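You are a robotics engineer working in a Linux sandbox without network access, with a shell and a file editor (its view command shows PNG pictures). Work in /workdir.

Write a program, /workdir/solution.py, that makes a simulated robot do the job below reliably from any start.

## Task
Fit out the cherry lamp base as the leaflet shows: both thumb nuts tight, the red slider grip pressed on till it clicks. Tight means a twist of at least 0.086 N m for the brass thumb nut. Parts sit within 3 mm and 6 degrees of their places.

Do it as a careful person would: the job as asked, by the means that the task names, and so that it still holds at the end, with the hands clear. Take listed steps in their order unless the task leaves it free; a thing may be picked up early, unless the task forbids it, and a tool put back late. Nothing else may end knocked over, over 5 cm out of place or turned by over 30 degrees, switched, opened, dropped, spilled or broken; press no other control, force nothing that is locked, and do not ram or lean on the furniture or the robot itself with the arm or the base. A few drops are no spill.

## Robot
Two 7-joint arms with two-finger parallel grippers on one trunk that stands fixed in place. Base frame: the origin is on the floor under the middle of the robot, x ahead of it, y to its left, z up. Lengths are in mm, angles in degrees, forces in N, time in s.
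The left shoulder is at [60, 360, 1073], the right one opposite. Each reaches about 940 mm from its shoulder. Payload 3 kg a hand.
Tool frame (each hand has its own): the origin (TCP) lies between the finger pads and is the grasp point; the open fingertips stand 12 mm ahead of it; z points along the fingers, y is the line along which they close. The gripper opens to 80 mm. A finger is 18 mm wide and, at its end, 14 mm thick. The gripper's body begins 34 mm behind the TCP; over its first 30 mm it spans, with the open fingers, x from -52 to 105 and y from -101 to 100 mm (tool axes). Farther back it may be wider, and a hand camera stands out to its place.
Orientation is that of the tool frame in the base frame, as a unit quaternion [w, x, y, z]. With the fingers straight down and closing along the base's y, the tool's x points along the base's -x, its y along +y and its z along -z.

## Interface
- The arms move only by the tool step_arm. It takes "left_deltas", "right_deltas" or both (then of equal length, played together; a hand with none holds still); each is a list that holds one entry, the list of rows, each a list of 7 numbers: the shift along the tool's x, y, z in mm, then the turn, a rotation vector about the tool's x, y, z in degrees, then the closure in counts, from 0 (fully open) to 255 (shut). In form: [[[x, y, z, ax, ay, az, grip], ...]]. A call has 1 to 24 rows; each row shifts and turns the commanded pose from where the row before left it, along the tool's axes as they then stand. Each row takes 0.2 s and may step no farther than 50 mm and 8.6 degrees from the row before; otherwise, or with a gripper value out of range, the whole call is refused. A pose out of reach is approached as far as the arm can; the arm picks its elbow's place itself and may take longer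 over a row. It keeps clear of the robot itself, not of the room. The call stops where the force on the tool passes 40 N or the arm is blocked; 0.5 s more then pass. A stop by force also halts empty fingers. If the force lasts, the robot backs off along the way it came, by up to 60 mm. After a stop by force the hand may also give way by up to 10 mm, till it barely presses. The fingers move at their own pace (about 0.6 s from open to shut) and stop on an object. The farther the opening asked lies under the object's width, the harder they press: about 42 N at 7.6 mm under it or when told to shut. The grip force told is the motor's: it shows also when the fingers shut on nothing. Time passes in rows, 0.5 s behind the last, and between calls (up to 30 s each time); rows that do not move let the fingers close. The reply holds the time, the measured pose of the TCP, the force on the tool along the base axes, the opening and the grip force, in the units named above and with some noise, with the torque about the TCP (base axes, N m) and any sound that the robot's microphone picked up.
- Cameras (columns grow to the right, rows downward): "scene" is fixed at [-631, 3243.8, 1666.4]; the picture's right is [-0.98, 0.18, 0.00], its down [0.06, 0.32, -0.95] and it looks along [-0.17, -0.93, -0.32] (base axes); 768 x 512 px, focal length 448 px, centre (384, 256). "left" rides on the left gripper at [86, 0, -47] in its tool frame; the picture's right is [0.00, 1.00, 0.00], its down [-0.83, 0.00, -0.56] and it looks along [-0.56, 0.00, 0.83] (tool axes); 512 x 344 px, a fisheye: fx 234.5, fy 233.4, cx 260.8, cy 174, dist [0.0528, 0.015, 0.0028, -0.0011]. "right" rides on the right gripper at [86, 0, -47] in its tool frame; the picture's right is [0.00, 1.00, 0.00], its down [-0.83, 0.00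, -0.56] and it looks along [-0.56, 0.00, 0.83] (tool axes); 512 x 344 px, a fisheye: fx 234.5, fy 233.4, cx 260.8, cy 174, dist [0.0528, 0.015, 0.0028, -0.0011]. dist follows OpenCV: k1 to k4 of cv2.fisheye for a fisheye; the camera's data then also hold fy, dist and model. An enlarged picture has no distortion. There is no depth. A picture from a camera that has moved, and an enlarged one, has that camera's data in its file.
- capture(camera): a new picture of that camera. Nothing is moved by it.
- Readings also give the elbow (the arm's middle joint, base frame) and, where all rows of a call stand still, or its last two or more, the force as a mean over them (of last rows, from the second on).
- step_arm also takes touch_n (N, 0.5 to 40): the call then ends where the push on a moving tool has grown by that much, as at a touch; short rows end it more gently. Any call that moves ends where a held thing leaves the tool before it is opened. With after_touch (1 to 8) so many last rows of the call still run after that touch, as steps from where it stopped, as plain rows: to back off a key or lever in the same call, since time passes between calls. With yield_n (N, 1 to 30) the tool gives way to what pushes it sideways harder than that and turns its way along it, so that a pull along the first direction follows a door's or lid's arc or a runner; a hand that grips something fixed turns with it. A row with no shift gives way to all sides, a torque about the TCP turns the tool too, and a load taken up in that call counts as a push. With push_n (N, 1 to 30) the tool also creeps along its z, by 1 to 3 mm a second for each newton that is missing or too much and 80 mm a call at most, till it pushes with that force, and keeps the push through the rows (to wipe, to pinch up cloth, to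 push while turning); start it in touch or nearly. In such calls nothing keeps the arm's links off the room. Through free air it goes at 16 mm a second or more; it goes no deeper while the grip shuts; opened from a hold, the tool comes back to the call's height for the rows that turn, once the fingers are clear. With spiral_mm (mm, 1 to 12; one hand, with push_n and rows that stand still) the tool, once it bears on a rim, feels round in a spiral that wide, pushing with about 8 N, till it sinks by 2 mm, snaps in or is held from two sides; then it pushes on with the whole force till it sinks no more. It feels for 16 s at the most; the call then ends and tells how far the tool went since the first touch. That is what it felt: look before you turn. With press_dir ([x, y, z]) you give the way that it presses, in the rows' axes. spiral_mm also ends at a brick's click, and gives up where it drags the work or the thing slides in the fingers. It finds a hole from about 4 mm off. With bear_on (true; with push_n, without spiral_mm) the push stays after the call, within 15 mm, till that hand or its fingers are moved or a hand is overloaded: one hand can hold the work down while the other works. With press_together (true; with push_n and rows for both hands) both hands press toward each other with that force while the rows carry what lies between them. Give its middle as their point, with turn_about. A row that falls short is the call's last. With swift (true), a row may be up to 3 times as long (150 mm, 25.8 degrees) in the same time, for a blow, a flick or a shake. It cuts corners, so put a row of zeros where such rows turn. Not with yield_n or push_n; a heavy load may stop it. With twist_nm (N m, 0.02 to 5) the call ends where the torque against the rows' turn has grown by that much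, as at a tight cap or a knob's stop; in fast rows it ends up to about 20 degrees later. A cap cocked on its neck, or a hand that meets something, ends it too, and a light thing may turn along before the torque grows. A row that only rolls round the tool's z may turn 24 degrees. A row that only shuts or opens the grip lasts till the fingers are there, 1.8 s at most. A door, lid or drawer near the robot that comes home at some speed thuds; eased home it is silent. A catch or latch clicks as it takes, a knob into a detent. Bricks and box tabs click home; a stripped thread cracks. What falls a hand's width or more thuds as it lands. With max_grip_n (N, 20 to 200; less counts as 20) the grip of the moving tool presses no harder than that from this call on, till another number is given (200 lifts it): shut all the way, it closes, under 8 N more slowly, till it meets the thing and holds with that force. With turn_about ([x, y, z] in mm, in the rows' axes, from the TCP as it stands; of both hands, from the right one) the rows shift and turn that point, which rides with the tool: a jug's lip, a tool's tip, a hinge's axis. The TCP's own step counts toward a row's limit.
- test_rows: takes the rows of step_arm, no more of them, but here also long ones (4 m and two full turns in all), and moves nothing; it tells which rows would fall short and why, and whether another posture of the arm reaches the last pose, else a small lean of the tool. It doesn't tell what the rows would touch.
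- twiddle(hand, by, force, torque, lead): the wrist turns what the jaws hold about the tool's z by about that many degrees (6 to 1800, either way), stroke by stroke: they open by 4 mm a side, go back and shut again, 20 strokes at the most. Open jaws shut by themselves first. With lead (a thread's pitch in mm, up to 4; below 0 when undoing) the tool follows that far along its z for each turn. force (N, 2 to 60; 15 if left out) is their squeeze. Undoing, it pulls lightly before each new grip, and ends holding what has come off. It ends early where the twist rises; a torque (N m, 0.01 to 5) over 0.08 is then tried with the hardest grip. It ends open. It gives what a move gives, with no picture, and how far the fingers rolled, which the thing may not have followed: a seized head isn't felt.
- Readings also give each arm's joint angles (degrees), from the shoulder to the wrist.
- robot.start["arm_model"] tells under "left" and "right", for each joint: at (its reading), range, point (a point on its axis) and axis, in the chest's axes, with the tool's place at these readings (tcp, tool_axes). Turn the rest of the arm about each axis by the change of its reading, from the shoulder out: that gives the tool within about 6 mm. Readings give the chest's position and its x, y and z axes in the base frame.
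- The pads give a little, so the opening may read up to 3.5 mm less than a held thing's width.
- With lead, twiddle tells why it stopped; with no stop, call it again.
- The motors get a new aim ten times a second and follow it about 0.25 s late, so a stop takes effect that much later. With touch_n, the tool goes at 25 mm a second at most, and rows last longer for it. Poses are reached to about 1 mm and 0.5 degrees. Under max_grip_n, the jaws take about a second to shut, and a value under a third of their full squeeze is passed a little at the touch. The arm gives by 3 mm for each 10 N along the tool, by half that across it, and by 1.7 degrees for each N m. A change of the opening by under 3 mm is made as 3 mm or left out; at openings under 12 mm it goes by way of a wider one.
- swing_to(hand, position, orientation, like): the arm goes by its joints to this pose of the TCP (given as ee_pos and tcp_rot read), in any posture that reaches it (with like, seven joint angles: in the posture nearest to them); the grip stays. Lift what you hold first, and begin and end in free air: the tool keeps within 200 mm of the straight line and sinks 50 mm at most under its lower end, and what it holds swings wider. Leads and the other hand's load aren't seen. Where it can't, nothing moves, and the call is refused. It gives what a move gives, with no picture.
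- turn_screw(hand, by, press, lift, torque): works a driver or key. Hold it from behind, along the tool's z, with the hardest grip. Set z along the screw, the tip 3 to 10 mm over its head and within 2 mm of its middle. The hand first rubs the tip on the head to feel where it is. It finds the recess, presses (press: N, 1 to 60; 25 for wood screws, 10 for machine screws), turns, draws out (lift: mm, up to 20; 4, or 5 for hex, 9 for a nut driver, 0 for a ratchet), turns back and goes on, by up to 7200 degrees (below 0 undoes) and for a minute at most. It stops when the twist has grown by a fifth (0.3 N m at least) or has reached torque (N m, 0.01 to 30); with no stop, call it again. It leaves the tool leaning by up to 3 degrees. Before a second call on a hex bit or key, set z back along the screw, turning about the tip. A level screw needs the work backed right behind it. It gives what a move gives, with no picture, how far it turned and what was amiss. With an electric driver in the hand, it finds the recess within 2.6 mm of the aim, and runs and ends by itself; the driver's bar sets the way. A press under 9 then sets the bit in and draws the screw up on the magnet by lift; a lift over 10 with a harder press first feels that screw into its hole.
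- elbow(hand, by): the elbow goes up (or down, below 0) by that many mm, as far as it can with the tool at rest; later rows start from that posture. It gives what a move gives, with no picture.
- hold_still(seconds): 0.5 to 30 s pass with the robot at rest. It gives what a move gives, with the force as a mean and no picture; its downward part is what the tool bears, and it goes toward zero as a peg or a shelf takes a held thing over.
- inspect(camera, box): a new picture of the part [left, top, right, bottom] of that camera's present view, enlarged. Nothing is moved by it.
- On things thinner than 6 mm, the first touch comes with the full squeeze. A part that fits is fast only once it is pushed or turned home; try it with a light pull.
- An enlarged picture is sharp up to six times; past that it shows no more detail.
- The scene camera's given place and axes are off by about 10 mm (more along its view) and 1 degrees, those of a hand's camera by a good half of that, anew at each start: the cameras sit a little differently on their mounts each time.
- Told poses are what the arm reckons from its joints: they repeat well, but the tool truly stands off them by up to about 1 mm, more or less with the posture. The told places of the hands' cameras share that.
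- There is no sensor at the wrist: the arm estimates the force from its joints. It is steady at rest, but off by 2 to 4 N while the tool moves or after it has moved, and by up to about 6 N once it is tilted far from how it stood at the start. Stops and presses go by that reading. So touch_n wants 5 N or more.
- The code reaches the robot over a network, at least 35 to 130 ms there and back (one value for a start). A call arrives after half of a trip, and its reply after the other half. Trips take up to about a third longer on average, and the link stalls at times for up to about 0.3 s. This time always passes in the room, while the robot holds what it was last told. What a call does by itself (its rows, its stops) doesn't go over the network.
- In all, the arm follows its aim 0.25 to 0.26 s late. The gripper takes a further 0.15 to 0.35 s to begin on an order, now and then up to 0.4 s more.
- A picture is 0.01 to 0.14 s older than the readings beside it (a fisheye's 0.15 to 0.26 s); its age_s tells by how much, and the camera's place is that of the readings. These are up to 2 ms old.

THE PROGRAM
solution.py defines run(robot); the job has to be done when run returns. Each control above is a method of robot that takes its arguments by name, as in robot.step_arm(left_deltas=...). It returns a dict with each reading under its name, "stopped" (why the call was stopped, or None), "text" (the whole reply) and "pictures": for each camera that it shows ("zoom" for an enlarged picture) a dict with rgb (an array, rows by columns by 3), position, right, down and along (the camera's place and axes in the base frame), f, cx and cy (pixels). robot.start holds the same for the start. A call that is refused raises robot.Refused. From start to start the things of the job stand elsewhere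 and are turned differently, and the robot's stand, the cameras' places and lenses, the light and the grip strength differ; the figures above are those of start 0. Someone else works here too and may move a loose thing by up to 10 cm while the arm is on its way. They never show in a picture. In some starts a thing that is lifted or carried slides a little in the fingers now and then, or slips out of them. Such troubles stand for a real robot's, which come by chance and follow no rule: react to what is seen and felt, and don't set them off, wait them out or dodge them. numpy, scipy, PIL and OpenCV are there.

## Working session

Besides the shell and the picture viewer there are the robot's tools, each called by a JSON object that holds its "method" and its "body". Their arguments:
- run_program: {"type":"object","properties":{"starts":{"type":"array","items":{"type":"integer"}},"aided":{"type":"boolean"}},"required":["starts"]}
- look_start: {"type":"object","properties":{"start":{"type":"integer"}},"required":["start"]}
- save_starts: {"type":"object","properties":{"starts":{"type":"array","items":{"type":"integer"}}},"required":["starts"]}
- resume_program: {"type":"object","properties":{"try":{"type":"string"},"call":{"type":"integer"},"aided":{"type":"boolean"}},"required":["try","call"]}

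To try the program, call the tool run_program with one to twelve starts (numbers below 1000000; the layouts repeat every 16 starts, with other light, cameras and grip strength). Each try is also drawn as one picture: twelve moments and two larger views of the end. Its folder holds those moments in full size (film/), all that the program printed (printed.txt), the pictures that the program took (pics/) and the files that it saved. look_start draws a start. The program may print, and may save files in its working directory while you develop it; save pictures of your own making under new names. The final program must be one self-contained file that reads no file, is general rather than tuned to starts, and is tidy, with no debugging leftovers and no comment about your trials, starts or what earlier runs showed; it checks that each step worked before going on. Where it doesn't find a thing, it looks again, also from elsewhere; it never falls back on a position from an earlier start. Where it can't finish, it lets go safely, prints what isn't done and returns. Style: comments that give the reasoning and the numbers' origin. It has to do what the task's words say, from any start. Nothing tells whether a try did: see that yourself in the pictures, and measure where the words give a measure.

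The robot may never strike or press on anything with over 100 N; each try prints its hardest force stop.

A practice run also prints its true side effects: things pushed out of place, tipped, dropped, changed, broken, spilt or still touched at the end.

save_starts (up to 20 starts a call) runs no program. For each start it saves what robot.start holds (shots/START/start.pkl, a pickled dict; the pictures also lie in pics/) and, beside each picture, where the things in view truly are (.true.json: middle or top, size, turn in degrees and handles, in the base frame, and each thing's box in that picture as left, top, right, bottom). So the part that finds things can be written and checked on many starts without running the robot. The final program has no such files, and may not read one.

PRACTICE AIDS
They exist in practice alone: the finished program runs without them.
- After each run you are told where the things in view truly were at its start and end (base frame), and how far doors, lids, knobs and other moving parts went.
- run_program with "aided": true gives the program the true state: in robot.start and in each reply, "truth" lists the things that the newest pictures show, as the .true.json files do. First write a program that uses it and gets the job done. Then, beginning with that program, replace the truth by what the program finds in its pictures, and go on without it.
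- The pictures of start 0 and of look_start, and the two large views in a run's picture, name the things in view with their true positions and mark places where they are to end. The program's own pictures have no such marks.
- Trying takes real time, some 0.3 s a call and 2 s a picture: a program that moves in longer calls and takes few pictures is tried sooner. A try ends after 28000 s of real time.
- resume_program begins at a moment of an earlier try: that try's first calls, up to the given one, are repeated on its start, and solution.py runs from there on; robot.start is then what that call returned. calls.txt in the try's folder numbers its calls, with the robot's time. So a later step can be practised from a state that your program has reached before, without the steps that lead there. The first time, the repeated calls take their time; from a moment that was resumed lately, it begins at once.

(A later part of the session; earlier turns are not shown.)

```bash
cd /workdir/dev && cat p1_shapes.py p2_vision.py
```

```text
"""Fit out the cherry lamp base in the leaflet's order.

Liner into the pocket, dimmer module on the studs, insert over the module, switch plate,
two thumb nuts, slider grip, dome on the post.

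Everything is found by laying wire models of the parts over the hand cameras' pictures:
sharp edges survive the arms' deep shadows and the colour casts, which brightness does not.
Lengths are in mm, angles in degrees, poses are 4 x 4 matrices in the base frame.
"""
import cv2
import numpy as np
from scipy import ndimage
from scipy.spatial import cKDTree
from scipy.spatial.transform import Rotation

inv = np.linalg.inv
norm = np.linalg.norm


class Trouble(Exception):
    """A step did not work; the text says what was seen or felt."""


# ------------------------------------------------------------------------------ poses

def turn(vector):
    return cv2.Rodrigues(np.radians(np.asarray(vector, float)))[0]


def turn_vector(matrix):
    return Rotation.from_matrix(matrix).as_rotvec(degrees=True)


def frame(place=(0, 0, 0), axes=np.eye(3)):
    pose = np.eye(4)
    pose[:3, :3], pose[:3, 3] = axes, place
    return pose


def flat(x, y, z, yaw=0.0):
    return frame((x, y, z), turn((0, 0, yaw)))


def nudge(six):
    """The pose given by a shift and a rotation vector."""
    return frame(six[:3], turn(six[3:]))


def apply(pose, points):
    return np.asarray(points, float) @ pose[:3, :3].T + pose[:3, 3]


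def raised(pose, by):
    return frame((0, 0, by)) @ pose


def yaw_of(pose):
    return np.degrees(np.arctan2(pose[1, 0] - pose[0, 1], pose[0, 0] + pose[1, 1]))


def tilt_of(pose):
    return np.degrees(np.arccos(np.clip(pose[2, 2], -1, 1)))


def wrap(angle, period=360.0):
    return (angle + period / 2) % period - period / 2


def hand_down(place, yaw=0.0, lean=0.0):
    """Fingers down, the camera looking toward `yaw`, the fingers swung that way by `lean`."""
    return frame(place, turn((0, 0, yaw)) @ turn((0, -lean, 0)) @ np.diag([-1.0, 1, -1]))


# ------------------------------------------------------------------------------ wire models

class Shape:
    """Short pieces of edge, five points each, and the solids that can hide them."""

    ALONG = np.linspace(0.15, 0.85, 5)

    def __init__(self):
        self.pieces, self.boxes, self.cylinders = [], [], []

    def line(self, start, end, step=6.0):
        start, end = np.array(start, float), np.array(end, float)
        count = max(1, round(norm(end - start) / step))
        share = (np.arange(count)[:, None] + self.ALONG) / count
        self.pieces += list(start + share[..., None] * (end - start))

    def outline(self, hx, hy, z, step=6.0):
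        corners = [(-hx, -hy, z), (hx, -hy, z), (hx, hy, z), (-hx, hy, z)]
        for i in range(4):
            self.line(corners[i - 1], corners[i], step)

    def uprights(self, hx, hy, low, high, step=6.0):
        for x in (-hx, hx):
            for y in (-hy, hy):
                self.line((x, y, low), (x, y, high), step)

    def ring(self, radius, z, count, x=0.0, y=0.0):
        angle = (np.arange(count)[:, None] + self.ALONG) / count * 2 * np.pi
        self.pieces += list(np.stack(
            [x + radius * np.cos(angle), y + radius * np.sin(angle), z + 0 * angle], -1))

    def solid(self, low, high):
        self.boxes.append(np.sort([low, high], axis=0).astype(float))

    def block(self, hx, hy, low, high, step=6.0):
        self.outline(hx, hy, low, step)
        self.outline(hx, hy, high, step)
        self.uprights(hx, hy, low, high, step)
        self.solid((-hx, -hy, low), (hx, hy, high))

    def walls(self, hx, hy, inner_x, inner_y, low, high):
        for side in (-1, 1):
            self.solid((side * inner_x, -hy, low), (side * hx, hy, high))
            self.solid((-hx, side * inner_y, low), (hx, side * hy, high))

    def cylinder(self, radius, low, high, side_pieces, x=0.0, y=0.0):
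        self.cylinders.append((x, y, radius, low, high, side_pieces))

    def edges(self, eye):
        """All pieces, with the cylinders' flanks as they appear from `eye`."""
        pieces = list(self.pieces)
        for x, y, radius, low, high, count in self.cylinders:
            toward = np.arctan2(eye[1] - y, eye[0] - x)
            aside = np.arccos(min(radius / np.hypot(eye[0] - x, eye[1] - y), 1))
            z = low + (high - low) * (np.arange(count)[:, None] + self.ALONG) / max(count, 1)
            for angle in (toward - aside, toward + aside):
                pieces += list(np.stack([x + radius * np.cos(angle) + 0 * z,
                                         y + radius * np.sin(angle) + 0 * z, z], -1))
        return np.array(pieces)

    def hides(self, points, eye, grow=-0.35):
        """Which points a solid screens from `eye`; shrunk a little, it spares its own edges."""
        ray = eye - points
        ray = np.where(abs(ray) < 1e-6, 1e-6, ray)
        hidden = np.zeros(points.shape[:-1], bool)
        for low, high in self.boxes:
            a, b = (low - grow - points) / ray, (high + grow - points) / ray
            hidden |= np.minimum(a, b).max(-1).clip(0) < np.maximum(a, b).min(-1).clip(None, 1)
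        for x, y, radius, low, high, _ in self.cylinders:
            off = points[..., :2] - (x, y)
            square, mixed = (ray[..., :2] ** 2).sum(-1), (off * ray[..., :2]).sum(-1)
            root = np.sqrt((mixed ** 2 - square * ((off ** 2).sum(-1) - (radius + grow) ** 2)).clip(0))
            a, b = (low - grow - points[..., 2]) / ray[..., 2], (high + grow - points[..., 2]) / ray[..., 2]
            enter = np.maximum((-mixed - root) / square, np.minimum(a, b)).clip(0)
            hidden |= enter < np.minimum((root - mixed) / square, np.maximum(a, b)).clip(None, 1)
        return hidden

    def tops(self, step=5.0):
        """Points on the upper faces of the solids, for keeping the hand clear of them."""
        points = []
        for low, high in self.boxes:
            xs, ys = (np.linspace(low[i], high[i], int((high[i] - low[i]) / step) + 2) for i in (0, 1))
            points += [(x, y, high[2]) for x in xs for y in ys]
        for x, y, radius, _, high, _ in self.cylinders:
            points += [(x + r * np.cos(a), y + r * np.sin(a), high)
                       for r in (radius / 2, radius) for a in np.arange(0, 2 * np.pi, min(step / r, 1))]
        return np.array(points)


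# The sizes below are those of the kit, measured by triangulation to about 0.2 mm.
# A part's origin is the middle of its underside.
BENCH_Z = 740.3
MAT_HALF = (190.0, 292.5)
BENCH_FRONT, BENCH_END = -210.0, -337.5     # from the mat's middle; a wall abuts that end
BASE_HEIGHT = 45.3
STUD_X, STUD_TOP = 46.1, 12.0
POST_Y, POST_TOP = 76.1, 44.4
PLATE_STEPS = ((63.9, 39.6, 1.9), (60.6, 36.5, 3.8), (57.2, 33.3, 5.7), (53.9, 30.1, 7.5))
PLATE_REST = 11.8                           # the plate waits on a block of this height


def bench_shape():
    """The grey mat and the bench's corner; x points away from the bench's front."""
    shape = Shape()
    shape.outline(*MAT_HALF, 0, 25)
    shape.line((BENCH_FRONT, BENCH_END, 0), (BENCH_FRONT, 400, 0), 25)
    shape.line((BENCH_FRONT, BENCH_END, 0), (250, BENCH_END, 0), 25)
    return shape


def base_shape():
    """Origin in the middle of the pocket's mouth, x along the studs, y toward the post."""
    shape = Shape()
    pocket_x, pocket_y, front, back = 34.25, 22.2, -53.8, 106.1
    profile = ((85, 0), (100, -6), (120, -19), (139.7, -37))
    shape.outline(pocket_x, pocket_y, -29.5)
    shape.uprights(pocket_x, pocket_y, -29.5, 0)
    for side in (-1, 1):
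        shape.line((-pocket_x, side * pocket_y, 0), (pocket_x, side * pocket_y, 0))
        shape.line((side * 56.4, -12, 0), (side * 56.4, 12, 0))
        for other in (-1, 1):
            shape.line((side * pocket_x, other * 12, 0), (side * pocket_x, other * pocket_y, 0))
            shape.line((side * pocket_x, other * 12, 0), (side * 56.4, other * 12, 0))
        shape.cylinder(2.05, -1.5, STUD_TOP, 3, side * STUD_X)
        shape.ring(1.75, STUD_TOP, 6, side * STUD_X)
        shape.line((side * 139.7, front, -37), (side * 139.7, back, -37), 16)
        shape.solid((side * pocket_x, front, -BASE_HEIGHT), (side * 92, back, -1.5))
        for x, z in profile[1:]:
            shape.solid((side * 85, front, -BASE_HEIGHT), (side * x, back, z))
    for y, pocket_side in ((front, -pocket_y), (back, pocket_y)):
        shape.line((-82, y, 0), (82, y, 0), 10)
        shape.line((-139, y, -BASE_HEIGHT), (139, y, -BASE_HEIGHT), 20)
        shape.solid((-85, y, -BASE_HEIGHT), (85, pocket_side, 0))
    shape.cylinder(4.9, 0, POST_TOP, 6, 0, POST_Y)
    shape.ring(4.4, POST_TOP, 10, 0, POST_Y)
    shape.ring(4.9, 0, 10, 0, POST_Y)
    return shape


def liner_shape():
    shape = Shape()
    for hx, hy, z in ((33.5, 21.3, 0), (33.5, 21.3, 26.5), (30.5, 18.6, 26.5), (30.5, 18.6, 2.0)):
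        shape.outline(hx, hy, z)
    shape.uprights(33.4, 21.2, 0, 26.5)
    shape.walls(33.5, 21.3, 30.5, 18.6, 0, 26.5)
    shape.solid((-33.5, -21.3, 0), (33.5, 21.3, 2))
    return shape


def module_shape():
    shape = Shape()
    shape.block(28.1, 16.1, 0, 19.5)            # housing
    shape.block(28.0, 12.06, 21.8, 30.8)        # head
    shape.block(1.9, 4.0, 30.8, 39.4, 4)        # slider stem
    shape.outline(14.1, 1.3, 30.8)              # its track
    shape.outline(55.0, 10.8, 21.8)             # yoke
    shape.solid((-55, -10.8, 20.3), (55, 10.8, 21.8))
    for side in (-1, 1):
        shape.ring(2.87, 21.8, 8, side * STUD_X)
    return shape


def insert_shape():
    shape = Shape()
    shape.block(33.4, 17.2, 0, 9.9)
    shape.outline(14.0, 4.8, 9.9, 4)
    return shape


def plate_shape():
    shape = Shape()
    for hx, hy, z in PLATE_STEPS:
        shape.outline(hx, hy, z, 8)
        shape.walls(hx, hy, 34.2, 18.05, 0, z)
    shape.outline(34.2, 18.05, 7.5, 4)
    shape.outline(34.2, 18.05, 0)
    for side in (-1, 1):
        shape.ring(2.84, 7.5, 10, side * STUD_X)
    return shape


def nut_shape():
    shape = Shape()
    shape.cylinder(7.9, 0, 10.7, 3)
    for radius, z, count in ((7.8, 0, 14), (7.25, 10.7, 14), (2.33, 10.7, 10)):
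        shape.ring(radius, z, count)
    return shape


def grip_shape():
    shape = Shape()
    shape.block(5.95, 13.35, 0, 12.7, 4)
    return shape


def dome_shape():
    shape = Shape()
    shape.cylinder(23.6, 0, 22.5, 4)
    for radius, z in ((19, 29), (13, 33.5), (8.1, 37)):
        shape.cylinder(radius, 22.5, z, 0)
    for radius, z, count in ((23.6, 0, 24), (23.95, 22.5, 24), (8.1, 34.7, 10), (8.1, 37, 14), (5.76, 37, 14)):
        shape.ring(radius, z, count)
    return shape


def finger_shape(opening):
    """Both fingers in the tool frame, with the edges that face the hand's camera."""
    shape = Shape()
    for side in (-1, 1):
        def at(x, outward, z):
            return x, side * (opening / 2 + outward), z
        shape.line(at(9, 9.4, -6), at(9, 9.4, 8), 3)            # black pad against grey finger
        shape.line(at(9, 14.2, -6), at(9, 14.2, 8), 3)          # finger's back
        shape.line(at(9, 2, 8.75), at(9, 13, 8.75), 3)          # tip
        shape.line(at(-9, 1, -5.95), at(-9, 8, -5.95), 2.5)     # pad's far upper edge
        shape.line(at(-9, 0.33, -5.5), at(-9, 0.33, -0.5), 2.5)
        shape.solid(at(-9, 0, -6), at(9, 14.2, 9.5))
        shape.solid(at(-10, 7, -16), at(10, 21, -6))
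        shape.solid(at(-11, 12, -36), at(11, 27, -16))
    return shape


class Body:
    """A wire model at a pose."""

    def __init__(self, shape, pose=None):
        self.shape, self.pose = shape, pose

    def hides(self, points, eye, grow=-0.35):
        back = inv(self.pose)
        return self.shape.hides(apply(back, points), apply(back, eye), grow)

    def edges(self, eye):
        return self.shape.edges(apply(inv(self.pose), eye))


    def tops(self, step=1.4):
        return apply(self.pose, self.shape.tops(step))

# ------------------------------------------------------------------------------ pictures

BINS = 12       # edge directions that the coarse searches tell apart


class View:
    """A picture of a hand's camera. Its pose follows the arm's latest calibration."""

    def __init__(self, picture, arm, opening):
        self.data, self.arm, self.rgb = picture, arm, picture["rgb"]
        u, _, vt = np.linalg.svd(np.column_stack([picture[k] for k in ("right", "down", "along")]))
        self.told = frame(picture["position"], u @ vt)
        self.opening = opening
        # In the logarithm an edge is as strong in shadow as in light; 12 damps the darkest grain.
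        self.log = cv2.GaussianBlur(np.log(self.rgb.astype(np.float32) + 12), (0, 0), 0.8)

    @property
    def pose(self):
        return self.told @ self.arm.camera_error

    @property
    def tool(self):
        return self.told @ inv(self.arm.camera_mount)

    def fingers(self):
        return Body(finger_shape(self.opening), self.tool)

    def pixels(self, seen):
        """Column and row of points given in the camera's frame."""
        x, y, z = seen[..., 0], seen[..., 1], seen[..., 2]
        data = self.data
        if "dist" in data:
            radius = np.hypot(x, y) + 1e-9
            angle = np.arctan2(radius, z)
            scale = angle * np.polyval([*data["dist"][::-1], 1], angle ** 2) / radius
        else:
            scale = 1 / np.maximum(z, 1e-3)
        return np.stack([data["f"] * scale * x + data["cx"],
                         data.get("fy", data["f"]) * scale * y + data["cy"]], -1) - 0.5

    def project(self, points):
        return self.pixels(apply(inv(self.pose), points))

    def inside(self, pixels, border=3):
        size = np.array(self.rgb.shape[1::-1])
        return ((pixels > border) & (pixels < size - 1 - border)).all(-1)

    def sees(self, points, bodies):
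        eye = self.pose[:3, 3]
        seen = self.inside(self.project(points)) & ~self.fingers().hides(points, eye, 0.7)
        for body in bodies:
            seen &= ~body.hides(points, eye)
        return seen

    def sample(self, image, pixels):
        table = pixels.reshape(-1, pixels.shape[-2], 2).astype(np.float32)
        values = cv2.remap(image, table, None, cv2.INTER_LINEAR, borderMode=cv2.BORDER_REPLICATE)
        return values.reshape(*pixels.shape[:-1], -1)

    def colours(self, points, bodies):
        points = points[self.sees(points, bodies)]
        return self.sample(self.log, self.project(points)[None])[0] if len(points) else np.zeros((0, 3))

    def crossings(self, pieces, reach):
        """For each piece (in pixels): its normal, and the offset and weight of the edges across it."""
        along = pieces[:, -1] - pieces[:, 0]
        along /= norm(along, axis=1, keepdims=True) + 1e-9
        normal = np.c_[-along[:, 1], along[:, 0]]
        steps = np.arange(-max(reach, 10) - 2, max(reach, 10) + 3)
        profile = self.sample(self.log, pieces[:, :, None] + steps[:, None] * normal[:, None, None]).mean(1)
        slope = norm(profile[:, 2:] - profile[:, :-2], axis=-1) / 2
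        before, here, after = slope[:, :-2], slope[:, 1:-1], slope[:, 2:]
        offset = steps[2:-2] + 0.5 * (before - after) / np.minimum(before - 2 * here + after, -1e-9)
        # An edge counts once it stands out of the grain around it, and no more for being harsh.
        grain = np.maximum(3.5 * np.percentile(slope, 35, axis=1, keepdims=True), 0.01)
        peak = (here >= before) & (here > after) & (abs(steps[2:-2]) <= reach)
        return normal, np.where(peak, offset, 0), peak * here ** 2 / (here ** 2 + grain ** 2)


def edge_field(log, floor=0.02):
    """Sharp edges as vectors of doubled angle, about 1 long; soft shadows give next to nothing."""
    fine = log - cv2.GaussianBlur(log, (0, 0), 3)
    gx, gy = (cv2.Sobel(fine, cv2.CV_32F, *order, scale=1 / 8) for order in ((1, 0), (0, 1)))
    xx, yy, xy = (cv2.GaussianBlur(cv2.transform(p, np.ones((1, 3))), (0, 0), 0.7)
                  for p in (gx * gx, gy * gy, gx * gy))
    total = xx + yy
    level = total + floor ** 2 + 0.7 * cv2.GaussianBlur(total, (0, 0), 2.5)
    return np.dstack([xx - yy, 2 * xy]) / level[..., None] * 1.4


def direction_maps(field):
    angles = np.arange(BINS) * 2 * np.pi / BINS
    return [field[..., 0] * np.float32(np.cos(a)) + field[..., 1] * np.float32(np.sin(a)) for a in angles]


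def direction_bin(along):
    return np.round((np.arctan2(along[..., 1], along[..., 0]) / np.pi + 0.5) * BINS).astype(int) % BINS


class Fit:
    """Moves one unknown pose, or a few, till the wire models lie on the pictures' edges.

    `free` pairs each body to be fitted with the spread of its pose (x, y, z and three turns,
    in its own axes). `others` only hide edges. With `camera`, the spread of the camera's
    error, that is fitted too, and the fingers in `finger_views` serve as a known target.
    """

    def __init__(self, views, free, others=(), camera=None, finger_views=()):
        self.views, self.finger_views = list(views), list(finger_views)
        self.bodies = [body for body, _ in free]
        self.screens = self.bodies + list(others)
        self.arm = None if camera is None else (self.views + self.finger_views)[0].arm
        self.origins = [body.pose for body in self.bodies] + ([self.arm.camera_error] if self.arm else [])
        self.spread = np.array([spread for _, spread in free] + ([camera] if self.arm else []), float)
        self.state = np.zeros(self.spread.shape)      # in spreads, from the origins
        self.support = np.zeros(len(self.bodies) + 1)

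    def put(self, state):
        self.state = state
        poses = [origin @ nudge(six) for origin, six in zip(self.origins, state * self.spread)]
        for body, pose in zip(self.bodies, poses):
            body.pose = pose
        if self.arm:
            self.arm.camera_error = poses[-1]

    def visible(self):
        """Yields view, body's number (-1 for the fingers), body and its pieces that show."""
        for view in self.views:
            for number, body in enumerate(self.bodies):
                pieces = body.edges(view.pose[:3, 3])
                pieces = pieces[view.sees(apply(body.pose, pieces[:, ::2]), self.screens).all(1)]
                if len(pieces):
                    yield view, number, body, pieces
        for view in self.finger_views:
            body = view.fingers()
            pieces = np.array(body.shape.pieces)
            pieces = pieces[view.inside(view.project(apply(body.pose, pieces))).all(1)]
            if len(pieces):
                yield view, -1, body, pieces

    def linear(self, view, number, body, points):
        """The points in the camera's frame, and how they move with each unknown."""
        to_camera = inv(view.pose) @ body.pose
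        seen = apply(to_camera, points)
        rates = np.zeros((*self.spread.shape, *seen.shape))

        def twists(p):
            return np.array([np.broadcast_to(e, p.shape) for e in np.eye(3)]
                            + [np.radians(np.cross(e, p)) for e in np.eye(3)])
        if number >= 0:
            rates[number] = twists(points) @ to_camera[:3, :3].T
        if self.arm:
            rates[-1] = -twists(seen)
        return seen, (rates * self.spread[..., None, None]).reshape(-1, *seen.shape)

    def step(self, reach):
        """One round: look `reach` pixels across each piece, then narrow in on the edges found."""
        rates, offsets, weights, owners = [], [], [], []
        for view, number, body, pieces in self.visible():
            normal, offset, weight = view.crossings(view.project(apply(body.pose, pieces)), reach)
            seen, moves = self.linear(view, number, body, pieces[:, 2])
            rates.append(((view.pixels(seen + 0.01 * moves) - view.pixels(seen)) * normal).sum(-1).T * 100)
            offsets.append(offset)
            weights.append(weight)
            owners += [number] * len(pieces)
        if not rates:
            self.support[:] = 0
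            return
        rate, offset, weight = (np.concatenate(a) for a in (rates, offsets, weights))
        rows, change = np.arange(len(rate)), np.zeros(rate.shape[1])
        for width in np.geomspace(max(reach / 2.5, 1.3), max(reach / 6, 1.0), 6):
            likely = weight * np.exp(-0.5 * ((offset - (rate @ change)[:, None]) / width) ** 2)
            best = likely.argmax(1)
            # Neighbouring pieces share their errors, so each counts as good to two widths only.
            trust = likely[rows, best] / (2 * width) ** 2
            change = np.linalg.solve(rate.T @ (trust[:, None] * rate) + np.eye(len(change)),
                                     rate.T @ (trust * offset[rows, best]) - self.state.ravel())
        self.put(self.state + change.reshape(self.state.shape))
        for number in range(-1, len(self.bodies)):
            mine = likely[rows, best][np.equal(owners, number)]
            self.support[number] = mine.sum() / (len(mine) + 2)

    def refine(self, reach=8):
        """Returns the share of the first body's edges (else the fingers') that the pictures bear out."""
        while reach > 4:
            self.step(int(reach))
            reach *= 0.6
        self.step(4)
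        self.step(3)
        return self.support[0]

    def search(self, draws=3000, keep=5):
        """Like refine, for a first guess that may be off by more than the gaps between edges."""
        random = np.random.default_rng(0)
        start = self.state
        trials = random.normal(size=(draws, self.state.size)) * random.uniform(0.2, 1.2, (draws, 1))
        looks, widest = [], 0
        for view, number, body, pieces in self.visible():
            seen, moves = self.linear(view, number, body, pieces[:, 2])
            ends = view.project(apply(body.pose, pieces[:, ::4]))
            wander = norm(np.median(norm(view.pixels(seen + moves) - view.pixels(seen), axis=-1), axis=1))
            shrink = max(1.0, wander / 10)      # the search runs where a spread is 10 pixels at most
            small = cv2.resize(view.log, None, fx=1 / shrink, fy=1 / shrink, interpolation=cv2.INTER_AREA)
            maps = np.array([cv2.GaussianBlur(cv2.dilate(m, np.ones((3, 3))), (0, 0), 1)
                             for m in direction_maps(edge_field(small))])
            looks.append((view, seen, moves, direction_bin(ends[:, 1] - ends[:, 0]), maps, shrink))
            widest = max(widest, shrink)

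        def score(trials):
            total = -0.1 * (trials ** 2).sum(1)
            for view, seen, moves, bins, maps, shrink in looks:
                cells = ((view.pixels(seen + np.tensordot(trials, moves, 1)) + 0.5) / shrink).astype(int)
                total += maps[bins, cells[..., 1].clip(0, maps.shape[1] - 1),
                              cells[..., 0].clip(0, maps.shape[2] - 1)].sum(1)
            return total
        leaders = trials[np.argsort(-score(trials))[:keep * 4]]
        for size in (0.3, 0.2, 0.1, 0.05):
            near = leaders[:, None] + size * random.normal(size=(len(leaders), 60, leaders.shape[1]))
            near[:, 0] = leaders
            scores = score(near.reshape(-1, leaders.shape[1])).reshape(len(leaders), -1)
            leaders = near[np.arange(len(leaders)), scores.argmax(1)]
        results = []
        for trial in [0 * leaders[0], *leaders[np.argsort(-scores.max(1))[:keep]]]:
            self.put(start + trial.reshape(start.shape))
            support = self.refine(max(6, 2.5 * widest))
            results.append((support - 0.003 * (self.state ** 2).sum(), self.state))
        self.put(max(results, key=lambda result: result[0])[1])
        return self.refine(4)


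class Plan:
    """A level grid on which pictures are laid at any height, as if seen from straight above."""

    COARSE = 8      # the projection is worked out for every eighth cell and interpolated

    def __init__(self, pose, x_range, y_range, cell):
        self.cell = cell
        self.pose = pose @ frame((x_range[0], y_range[0], 0))
        self.size = tuple(int((b - a) / cell / self.COARSE + 1) * self.COARSE for a, b in (x_range, y_range))
        self.cache = {}

    def place(self, column, row, z):
        return apply(self.pose, np.stack(np.broadcast_arrays(column * self.cell, row * self.cell, z), -1))

    def lay(self, view, z, screens=()):
        """The picture's logarithm on the grid at height z, and where it is valid."""
        column, row = np.meshgrid(*(np.arange(0, n, self.COARSE) + (self.COARSE - 1) / 2 for n in self.size))
        points = self.place(column, row, z)
        pixels = view.project(points)
        valid = view.inside(pixels, 8) & ~view.fingers().hides(points, view.pose[:3, 3], 4)
        for body in screens:
            valid &= ~body.hides(points, view.pose[:3, 3])
        table = cv2.resize(pixels.clip(-999, 1999).astype(np.float32), self.size)
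        return (cv2.remap(view.log, table, None, cv2.INTER_LINEAR, borderMode=cv2.BORDER_REPLICATE),
                cv2.resize(valid.astype(np.float32), self.size) > 0.9)

    def maps(self, views, z, screens):
        """Edges at height z, averaged over the views: those of other heights don't line up."""
        if z not in self.cache:
            total, count = np.zeros((*self.size[::-1], 2), np.float32), np.full(self.size[::-1], 0.3, np.float32)
            for view in views:
                image, valid = self.lay(view, z, screens)
                if valid.any():
                    x, y, w, h = cv2.boundingRect(valid.astype(np.uint8))
                    part = np.s_[y:y + h, x:x + w]
                    total[part] += edge_field(image[part]) * valid[part][..., None]
                    count += valid
            self.cache[z] = cv2.GaussianBlur(total / count[..., None], (0, 0), 0.8)
        return direction_maps(self.cache[z])

    def matches(self, views, shape, z, yaws, count, screens=()):
        """The likeliest poses of a shape that stands level with its origin at height z."""
        pieces = np.array(shape.pieces)
        pieces = pieces[(np.ptp(pieces[..., 2], axis=1) < 0.1)
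                        & ~shape.hides(pieces[:, 2], np.array([0, 0, 1e4]))]
        levels = np.round((pieces[:, 2, 2] + z) / 2).astype(int) * 2
        pad = int(norm(pieces[:, 2, :2], axis=1).max() / self.cell) + 2
        maps = {level: [cv2.copyMakeBorder(m, *[pad] * 4, cv2.BORDER_CONSTANT)
                        for m in self.maps(views, level, screens)] for level in set(levels)}
        width, height = self.size
        best, best_yaw = np.full((height, width), -1, np.float32), np.zeros((height, width), np.float32)
        for yaw in yaws:
            turned = pieces @ turn((0, 0, yaw)).T
            cells = np.round(turned[:, 2, :2] / self.cell).astype(int) + pad
            score = np.zeros_like(best)
            for (x, y), way, level in zip(cells, direction_bin(turned[:, -1] - turned[:, 0]), levels):
                score += maps[level][way][y:y + height, x:x + width]
            best_yaw[score > best] = yaw
            best = np.maximum(best, score)
        found = []
        for _ in range(count):
            row, column = np.unravel_index(best.argmax(), best.shape)
            pose = self.pose @ flat(column * self.cell, row * self.cell, z, best_yaw[row, column])
            found.append((float(best[row, column]) / len(pieces), pose))
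            cv2.circle(best, (int(column), int(row)), max(4, pad // 3), -1, -1)
        return found



def stereo(first, second):
    """Points on the things that two pictures, taken a step apart, both show."""
    focal, width, height = 260.0, 720, 420
    step = second.pose[:3, 3] - first.pose[:3, 3]
    across = step / norm(step)
    down = np.cross(first.pose[:3, 2], across)
    down /= norm(down)
    axes = np.column_stack([across, down, np.cross(across, down)])
    column, row = np.meshgrid(np.arange(width) - width / 2, np.arange(height) - height / 2)
    rays = np.dstack([column / focal, row / focal, 1 + 0 * row]) @ axes.T
    images, valid = [], []
    for view in (first, second):
        eye = view.pose[:3, 3]
        far = eye + 500 * cv2.resize(rays, None, fx=1 / 4, fy=1 / 4)
        pixels = view.project(far)
        fine = view.log - cv2.GaussianBlur(view.log, (0, 0), 4)     # drops the arm's moving shadow
        fine += 1.5 * (fine - fine.mean(2, keepdims=True))          # some things differ in hue only
        image = cv2.remap(fine, cv2.resize(pixels.astype(np.float32), (width, height)), None, cv2.INTER_LINEAR)
        shows = view.inside(pixels, 6) & ~view.fingers().hides(far, eye, 5)
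        valid.append(cv2.resize(shows.astype(np.float32), (width, height)) > 0.99)
        images.append((128 + 100 * np.tanh(image * valid[-1][..., None] / 0.15)).astype(np.uint8))
    matcher = cv2.StereoSGBM_create(minDisparity=16, numDisparities=96, blockSize=5, P1=600, P2=3600,
                                    disp12MaxDiff=1, preFilterCap=40, uniquenessRatio=15,
                                    speckleWindowSize=30, speckleRange=1, mode=cv2.STEREO_SGBM_MODE_HH)
    shift = matcher.compute(*images).astype(np.float32) / 16
    # Only where both pictures show the same edge across the step is the depth really measured.
    table = np.dstack([column + width / 2 - shift, row + height / 2]).astype(np.float32)
    a, b = (cv2.Sobel(image, cv2.CV_32F, 1, 0) for image in images)
    b = cv2.remap(b, table, None, cv2.INTER_LINEAR)
    ab, aa, bb = (cv2.GaussianBlur(p.sum(2), (0, 0), 1.5) for p in (a * b, a * a, b * b))
    good = (shift > 17) & valid[0] & (2 * ab > 0.8 * (aa + bb + 2 * np.median(aa[valid[0]])))
    good &= cv2.remap(valid[1].astype(np.uint8), table, None, cv2.INTER_NEAREST) > 0
    return first.pose[:3, 3] + rays[good] * (focal * norm(step) / shift[good, None])
```

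```bash
cd /workdir/dev && cat p3_arm.py p4_room.py
```

```text
# ------------------------------------------------------------------------------ arms

class Chain:
    """An arm's joints as robot.start tells them, worked for many postures at once."""

    def __init__(self, model, chest):
        self.zero, self.range = np.array(model["at"]), np.array(model["range"], float)
        self.points = apply(chest, model["point"])
        self.axes = np.array(model["axis"]) @ chest[:3, :3].T
        self.axes /= norm(self.axes, axis=1, keepdims=True)
        self.tool = chest @ frame(model["tcp"], Rotation.from_matrix(np.transpose(model["tool_axes"])).as_matrix())
        self.shoulder = self.points[0]

    def forward(self, joints):
        """Tool poses, and a point on each joint's axis and that axis."""
        pose = np.tile(np.eye(4), (len(joints), 1, 1))
        points, axes = [], []
        for i, (point, axis) in enumerate(zip(self.points, self.axes)):
            points.append(pose[:, :3, :3] @ point + pose[:, :3, 3])
            axes.append(pose[:, :3, :3] @ axis)
            angle = np.radians(joints[:, i] - self.zero[i])[:, None, None]
            cross = np.cross(np.eye(3), axis)
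            link = np.tile(np.eye(4), (len(joints), 1, 1))
            link[:, :3, :3] += np.sin(angle) * cross + (1 - np.cos(angle)) * cross @ cross
            link[:, :3, 3] = point - link[:, :3, :3] @ point
            pose = pose @ link
        return pose @ self.tool, np.stack(points, 1), np.stack(axes, 1)

    def solve(self, goals):
        """Postures for the tool poses with the elbow straight up, and which of them are sound."""
        goals = np.asarray(goals)
        out = goals[:, :3, 3] - self.shoulder
        joints = np.tile([0.0, 30, 0, 95, 0, 55, 0], (len(goals), 1))
        joints[:, 0] = np.degrees(np.arctan2(out[:, 1], out[:, 0])) * np.sign(self.axes[0, 2])
        pose, _, axes = self.forward(joints)
        sine = (np.cross(pose[:, :3, 1], goals[:, :3, 1]) * axes[:, 6]).sum(1)
        joints[:, 6] = np.degrees(np.arctan2(sine, (pose[:, :3, 1] * goals[:, :3, 1]).sum(1)))
        for _ in range(25):
            pose, points, axes = self.forward(joints)
            spin = Rotation.from_matrix(goals[:, :3, :3] @ pose[:, :3, :3].transpose(0, 2, 1)).as_rotvec()
            error = np.c_[(goals - pose)[:, :3, 3] / 300, spin]
            rate = np.concatenate([np.cross(axes, pose[:, None, :3, 3] - points) / 300, axes], 2)
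            rate[:, 2] = 0      # the third joint, which swings the elbow aside, stays put
            change = np.linalg.solve(rate @ rate.transpose(0, 2, 1) + 1e-4 * np.eye(7), rate @ error[..., None])
            change = np.degrees(change[..., 0])
            joints += change / np.maximum(1, abs(change).max(1, keepdims=True) / 20)
            joints[:, 3] = joints[:, 3].clip(32, None)      # the arm is at full stretch at 27
        middle = self.range[6].mean()
        joints[:, 6] = wrap(joints[:, 6] - middle) + middle
        within = ((joints > self.range[:, 0] + 6) & (joints < self.range[:, 1] - 6)).all(1)
        return joints, within & (norm(error, axis=1) < 0.002)

    def balls(self, joints):
        """Centres and radii of balls that hold the elbow, the forearm and the wrist."""
        pose, points, axes = self.forward(joints)
        centres = [points[:, 3] - 72 * axes[:, 3], points[:, 3] + 72 * axes[:, 3],
                   (points[:, 3] + points[:, 5]) / 2, points[:, 5], points[:, 5] + 72 * axes[:, 5],
                   pose[:, :3, 3] - 230 * pose[:, :3, 2]]
        return np.stack(centres, 1), np.array([58, 58, 80, 66, 58, 60])


def box_points(low, high, step):
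    """Points on the faces of a box."""
    axes = [np.linspace(a, b, int(abs(b - a) / step) + 2) for a, b in zip(low, high)]
    grid = np.stack(np.meshgrid(*axes, indexing="ij"), -1)
    inner = np.zeros(grid.shape[:3], bool)
    inner[1:-1, 1:-1, 1:-1] = True
    return grid[~inner]


# The hand in its tool frame: the data sheet's outline, split up as the other hand's camera shows it.
HAND = np.concatenate([box_points(*box) for box in (
    ((-20, -101, -50), (20, 101, -34), 7),          # body, lower part
    ((-26, -101, -100), (26, 101, -50), 10),        # body, upper part
    ((-52, -17, -80), (-26, 17, -43), 7),           # box on its side
    ((26, -7, -100), (80, 7, -72), 10),             # camera's bracket
    ((-40, -92, -152), (40, 102, -100), 16),        # the wrist's button grip and cable
    ((-42, -42, -230), (42, 42, -152), 20))]
    + [apply(frame((90.5, 0, -67), turn((0, -34, 0))), box_points((-13, -16, -12), (13, 16, 12), 6))])     # camera


def finger_points(opening):
    half = opening / 2
    slant = box_points((-10, 0, -22), (10, 14.2, -7), 5)
    slant[:, 1] += half - 0.8 * (slant[:, 2] + 7)
    one = np.r_[box_points((-9, half, -7), (9, half + 14.2, 12), 4), slant,
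                box_points((-11, half + 7, -34), (11, half + 27, -22), 6)]
    return np.r_[one, one * (1, -1, 1)]


class Arm:
    """One arm: its moves, its fingers and its camera."""

    def __init__(self, link, name):
        self.link, self.name = link, name
        start = link.last
        chest = frame(start["chest position"], np.transpose(start["chest axes"]))
        self.chain = Chain(start["arm_model"][name], chest)
        self.aim = self.pose        # the commanded pose, from which rows count
        self.closure = 0
        self.load = np.zeros((0, 3))        # points of what it holds, in the tool frame
        self.camera_error = np.eye(4)
        self.camera_mount, self.mount_count = np.eye(4), 0
        self.first_view = self.view(start["pictures"][name])

    def reading(self, what):
        return self.link.last[f"{self.name}_{what}"]

    @property
    def pose(self):
        w, x, y, z = self.reading("tcp_rot")
        return frame(self.reading("ee_pos"), Rotation.from_quat([x, y, z, w]).as_matrix())

    @property
    def joints(self):
        return np.array(self.reading("joint angles"), float)

    @property
    def opening(self):
        return float(self.reading("grip_width"))

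    def view(self, picture):
        """Wraps a picture. The told mount is averaged, as the told turn has only three digits."""
        view = View(picture, self, self.opening)
        off = inv(self.pose @ self.camera_mount) @ view.told
        self.mount_count += 1
        self.camera_mount = self.camera_mount @ nudge(np.r_[off[:3, 3], turn_vector(off[:3, :3])] / self.mount_count)
        return view

    def capture(self):
        return self.view(self.link.call("capture", camera=self.name)["pictures"][self.name])

    def zoom(self, box):
        return self.view(self.link.call("inspect", camera=self.name, box=[int(v) for v in box])["pictures"]["zoom"])

    def zoom_on(self, points, least=84, most=260):
        """An enlarged picture that holds the points; under 84 pixels there is no more detail."""
        pixels = self.first_view.pixels(apply(inv(self.pose @ self.camera_mount @ self.camera_error), points))
        size = np.clip(np.ptp(pixels, axis=0).max() + 16, least, most)
        middle = np.clip((pixels.min(0) + pixels.max(0)) / 2, size / 2,
                         np.array(self.first_view.rgb.shape[1::-1]) - size / 2)
        return self.zoom([*(middle - size / 2), *(middle + size / 2)])

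    def rows(self, rows, **options):
        """Plays rows of six numbers; returns why they were stopped, or None."""
        rows = [[*map(float, row), self.closure] for row in rows]
        reply = self.link.call("step_arm", **{f"{self.name}_deltas": [rows]}, **options)
        for row in rows:
            self.aim = self.aim @ nudge(row[:6])
        if reply["stopped"] or "push_n" in options:
            self.aim = self.pose
        return reply["stopped"]

    def line(self, goal, stride=25.0, **options):
        """Moves straight to a pose in rows of `stride` mm; returns why it stopped short, or None."""
        way = inv(self.aim) @ goal
        spin = turn_vector(way[:3, :3])
        count = int(max(norm(way[:3, 3]) / stride, norm(spin) / 6)) + 1
        rows = [[*(turn(spin * i / count).T @ way[:3, 3] / count), *(spin / count)] for i in range(count)]
        for first in range(0, count, 24):
            stopped = self.rows(rows[first:first + 24], **options)
            if stopped:
                return stopped
        return None

    def rest(self, rows=1):
        """Stands still: a picture is up to 0.26 s older than the pose that is told with it."""
        self.rows([np.zeros(6)] * rows)

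    def open_to(self, width, **options):
        self.closure = int(np.clip(round(255 * (1 - width / 80)), 0, 255))
        self.rows([np.zeros(6)], **options)

    def swing(self, goal, joints):
        x, y, z, w = Rotation.from_matrix(goal[:3, :3]).as_quat()
        reply = self.link.call("swing_to", hand=self.name, position=goal[:3, 3].tolist(),
                               orientation=[float(v) for v in (w, x, y, z)], like=joints.tolist())
        self.aim = self.pose if reply["stopped"] else goal
        return reply["stopped"]


class Link:
    """The robot, with its newest readings at hand."""

    def __init__(self, robot):
        self.robot, self.last = robot, robot.start

    def call(self, tool, **arguments):
        reply = getattr(self.robot, tool)(**arguments)
        if "clock" in reply:
            self.last = reply
        return reply


# ------------------------------------------------------------------------------ the room

MARGINS = (1, 2, 3, 5, 8, 12)       # the steps in which clearance is told
HIGH = BENCH_Z + 165                # a TCP this high carries any part clear over the post


def leaning_board(points):
    """The largest steep plane among the points, as a leaflet on its stand is.

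    Returns its pose (x along its foot, y up its face) and the x at which it stands, or None.
    """
    points = points[points[:, 2] > BENCH_Z + 50]
    if len(points) < 3000:
        return None
    random = np.random.default_rng(0)
    some = points[random.integers(len(points), size=3000)]
    a, b, c = some[:1500].reshape(3, -1, 3)
    normals = np.cross(b - a, c - a)
    normals /= norm(normals, axis=1, keepdims=True) + 1e-9
    near = abs(some @ normals.T - (a * normals).sum(1)) < 6
    counts = near.sum(0) * (abs(normals[:, 2]) > 0.2) * (abs(normals[:, 2]) < 0.75)
    on = some[near[:, counts.argmax()]]
    if counts.max() * len(points) / len(some) < 2500 or np.ptp(np.percentile(on[:, 2], (5, 95))) < 70:
        return None
    for _ in range(3):
        middle = on.mean(0)
        normal = np.linalg.svd(on - middle, full_matrices=False)[2][2]
        on = points[abs((points - middle) @ normal) < 8]
    normal *= np.sign(normal[2])
    along = np.cross((0, 0, 1), normal) / norm(normal[:2])
    up = np.cross(normal, along)
    pose = frame(middle - up * (middle[2] - BENCH_Z) / up[2], np.column_stack([along, up, normal]))
    counts, bounds = np.histogram(apply(inv(pose), on)[:, 0], np.arange(-1000, 1001))
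    stands = ndimage.binary_closing(ndimage.uniform_filter1d(counts, 5) >= 3, np.ones(80))
    return (pose, bounds[:-1][stands]) if stands.any() else None


class Room:
    """Where the arms may go: the bench with its wall, what stands on it, and the other arm."""

    CELL, CORNER, SIZE = 2.0, (-400.0, -440.0), (460, 600)      # the height map, in the bench's frame

    def __init__(self, arms, bench):
        self.arms, self.bench = arms, bench
        self.clutter = np.zeros(self.SIZE, np.float32)      # heights of what is not part of the kit
        self.boards = np.zeros(self.SIZE, np.float32)       # heights of the leaflets
        self.heights, self.grown = self.clutter, []
        self.update([])

    def cells(self, points):
        """The map's cells under the points, and the points' heights over the bench."""
        local = apply(inv(self.bench.pose), points)
        cells = ((local[..., :2] - self.CORNER) / self.CELL).astype(int).clip(0, np.array(self.SIZE) - 1)
        return (cells[..., 0], cells[..., 1]), local[..., 2]

    def paint(self, heights, points):
        np.maximum.at(heights, *self.cells(points))
        return heights

    def spread(self, heights, by, operation=cv2.MORPH_DILATE):
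        size = 2 * int(by / self.CELL + 0.5) + 1
        return cv2.morphologyEx(heights, operation, cv2.getStructuringElement(cv2.MORPH_ELLIPSE, (size, size)))

    def learn(self, clouds):
        """Takes in the points of several stereo pairs."""
        clouds = [cloud[cloud[:, 2] > BENCH_Z + 18] for cloud in clouds]    # lower down, the noise rules
        self.boards = np.zeros(self.SIZE, np.float32)
        while True:
            board = leaning_board(np.concatenate(clouds))
            if board is None:
                break
            pose, stretches = board
            up = np.arange(0, 320, 1.2)
            for x in stretches:
                self.paint(self.boards, apply(pose, np.c_[x + 0 * up, up, 0 * up + 2]))
            clouds = [cloud[(abs(on[:, 2]) > 20) | (abs(on[:, :1] - stretches[::8]).min(1) > 15)]
                      for cloud in clouds for on in [apply(inv(pose), cloud)]]
        trees = [cKDTree(cloud) for cloud in clouds]
        self.clutter = np.zeros(self.SIZE, np.float32)
        for cloud in clouds:        # a point counts where another pair bears it out
            votes = sum(np.isfinite(tree.query(cloud, 4, distance_upper_bound=4)[0][:, -1]) for tree in trees)
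            self.paint(self.clutter, cloud[votes >= 2] + (0, 0, 3))

    def footprint(self, body, margin):
        rows, columns = self.cells(body.tops(5))[0]
        mask = cv2.fillConvexPoly(np.zeros(self.SIZE, np.uint8), cv2.convexHull(np.c_[columns, rows].astype(np.int32)), 1)
        return self.spread(mask, margin) > 0

    def forget(self, body):
        """Takes what stereo made of a known body, stray points included, out of the clutter."""
        self.clutter[self.footprint(body, 10)] = 0
        self.clutter[self.footprint(body, 24) & (self.clutter < min(body.tops()[:, 2].max() - BENCH_Z + 28, 52))] = 0

    def update(self, bodies):
        """Draws the map anew, with these bodies on it."""
        # Stereo sees edges only: the plain faces between them are filled in.
        self.heights = np.maximum(self.spread(self.clutter, 16, cv2.MORPH_CLOSE), self.boards)
        for body in bodies:
            self.paint(self.heights, body.tops())
        self.heights[:, :int((BENCH_END - self.CORNER[1]) / self.CELL)] = 2000
        self.grown = [self.spread(self.heights, margin) for margin in MARGINS]

    def clearance(self, poses, opening, load=()):
        """For each pose of a hand, the largest of the margins that it keeps; 0 if none."""
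        fingers = finger_points(opening)
        points = np.r_[fingers, np.reshape(load, (-1, 3)), HAND]
        # The fingertips are meant to come down close over what the part rests on.
        share = np.r_[np.zeros(len(fingers)), np.ones(len(points) - len(fingers))]
        kept = np.zeros(len(poses))
        for i, pose in enumerate(poses):
            cells, z = self.cells(apply(pose, points))
            for margin, grown in zip(MARGINS, self.grown):
                if (z < grown[cells] + share * margin).any():
                    break
                kept[i] = margin
        return kept

    def other(self, arm):
        return self.arms[self.arms[0] is arm]

    def wall_gap(self, arm, joints):
        centres, radii = arm.chain.balls(joints)
        return (apply(inv(self.bench.pose), centres)[..., 1] - BENCH_END - radii).min(1)

    def arm_gap(self, arm, joints):
        """For each posture, the least room between this arm and the other, hands included."""
        def balls(arm, joints):
            centres, radii = arm.chain.balls(joints)
            hand = arm.chain.forward(joints)[0] @ (0, 0, -70, 1)
            return np.concatenate([centres, hand[:, None, :3]], 1), np.r_[radii, 125]
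        other = self.other(arm)
        (mine, radii), (others, _) = balls(arm, joints), balls(other, other.joints[None])
        return (norm(mine[:, :, None] - others[0], axis=-1) - radii[:, None] - radii).min((1, 2))

    def reaches(self, arm, poses):
        joints, sound = arm.chain.solve(poses)
        return sound & (self.wall_gap(arm, joints) > 6)

    def travel(self, arm, goal):
        """Swings to a pose: straight, else over the top, else by way of the bench's front."""
        def high(pose):
            return raised(pose, max(HIGH - pose[2, 3], 0))

        def front(pose):
            place = apply(self.bench.pose, (-130, 0, 240))
            place[:2] += 0.15 * (arm.chain.shoulder - place)[:2]
            return frame(place, pose[:3, :3])
        start, best = arm.pose, None
        for route in ([goal], [high(start), goal], [high(goal), goal], [high(start), high(goal), goal],
                      [high(start), front(start), front(goal), high(goal), goal]):
            route = [b for a, b in zip([start] + route, route) if abs(a - b).max() > 1e-6]
            stops, sound = arm.chain.solve(route)
            if not sound.all():
                continue
            path = np.concatenate([np.linspace(a, b, int(abs(b - a).max() / 1.5) + 2)
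                                   for a, b in zip([arm.joints, *stops], stops)])
            room = np.min([self.clearance(arm.chain.forward(path)[0], arm.opening, arm.load),
                           self.wall_gap(arm, path), self.arm_gap(arm, path) - 10], axis=0)
            if best is None or room.min() > best[0]:
                best = room.min(), route, stops
            if room.min() >= min(MARGINS[-1], room[0], room[-1]) > 0:
                break
        else:
            if best is None or best[0] < min(2, room[0]):
                raise Trouble(f"the {arm.name} arm has no clear way to {goal[:3, 3].round()}")
        for pose, joints in zip(*best[1:]):
            stopped = arm.swing(pose, joints)
            if stopped:
                raise Trouble(f"the {arm.name} arm was stopped on its way: {stopped}")

    def park(self, arm):
        """Draws an arm back before its own shoulder, as far outward as the wall allows."""
        side = np.sign(arm.chain.shoulder[1])
        goals = [hand_down(arm.chain.shoulder * (1, 1, 0) + (330, side * out, 1080)) for out in (150, 75, 0, -75, -150)]
        joints, sound = arm.chain.solve(goals)
        hand_gap = apply(inv(self.bench.pose), np.array(goals)[:, :3, 3])[:, 1] - BENCH_END - 110
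        gap = np.where(sound, np.minimum(self.wall_gap(arm, joints), hand_gap), -1e3)
        goal = goals[np.minimum(gap, 40).argmax()]
        if norm(goal[:3, 3] - arm.pose[:3, 3]) > 80:
            self.travel(arm, goal)
```

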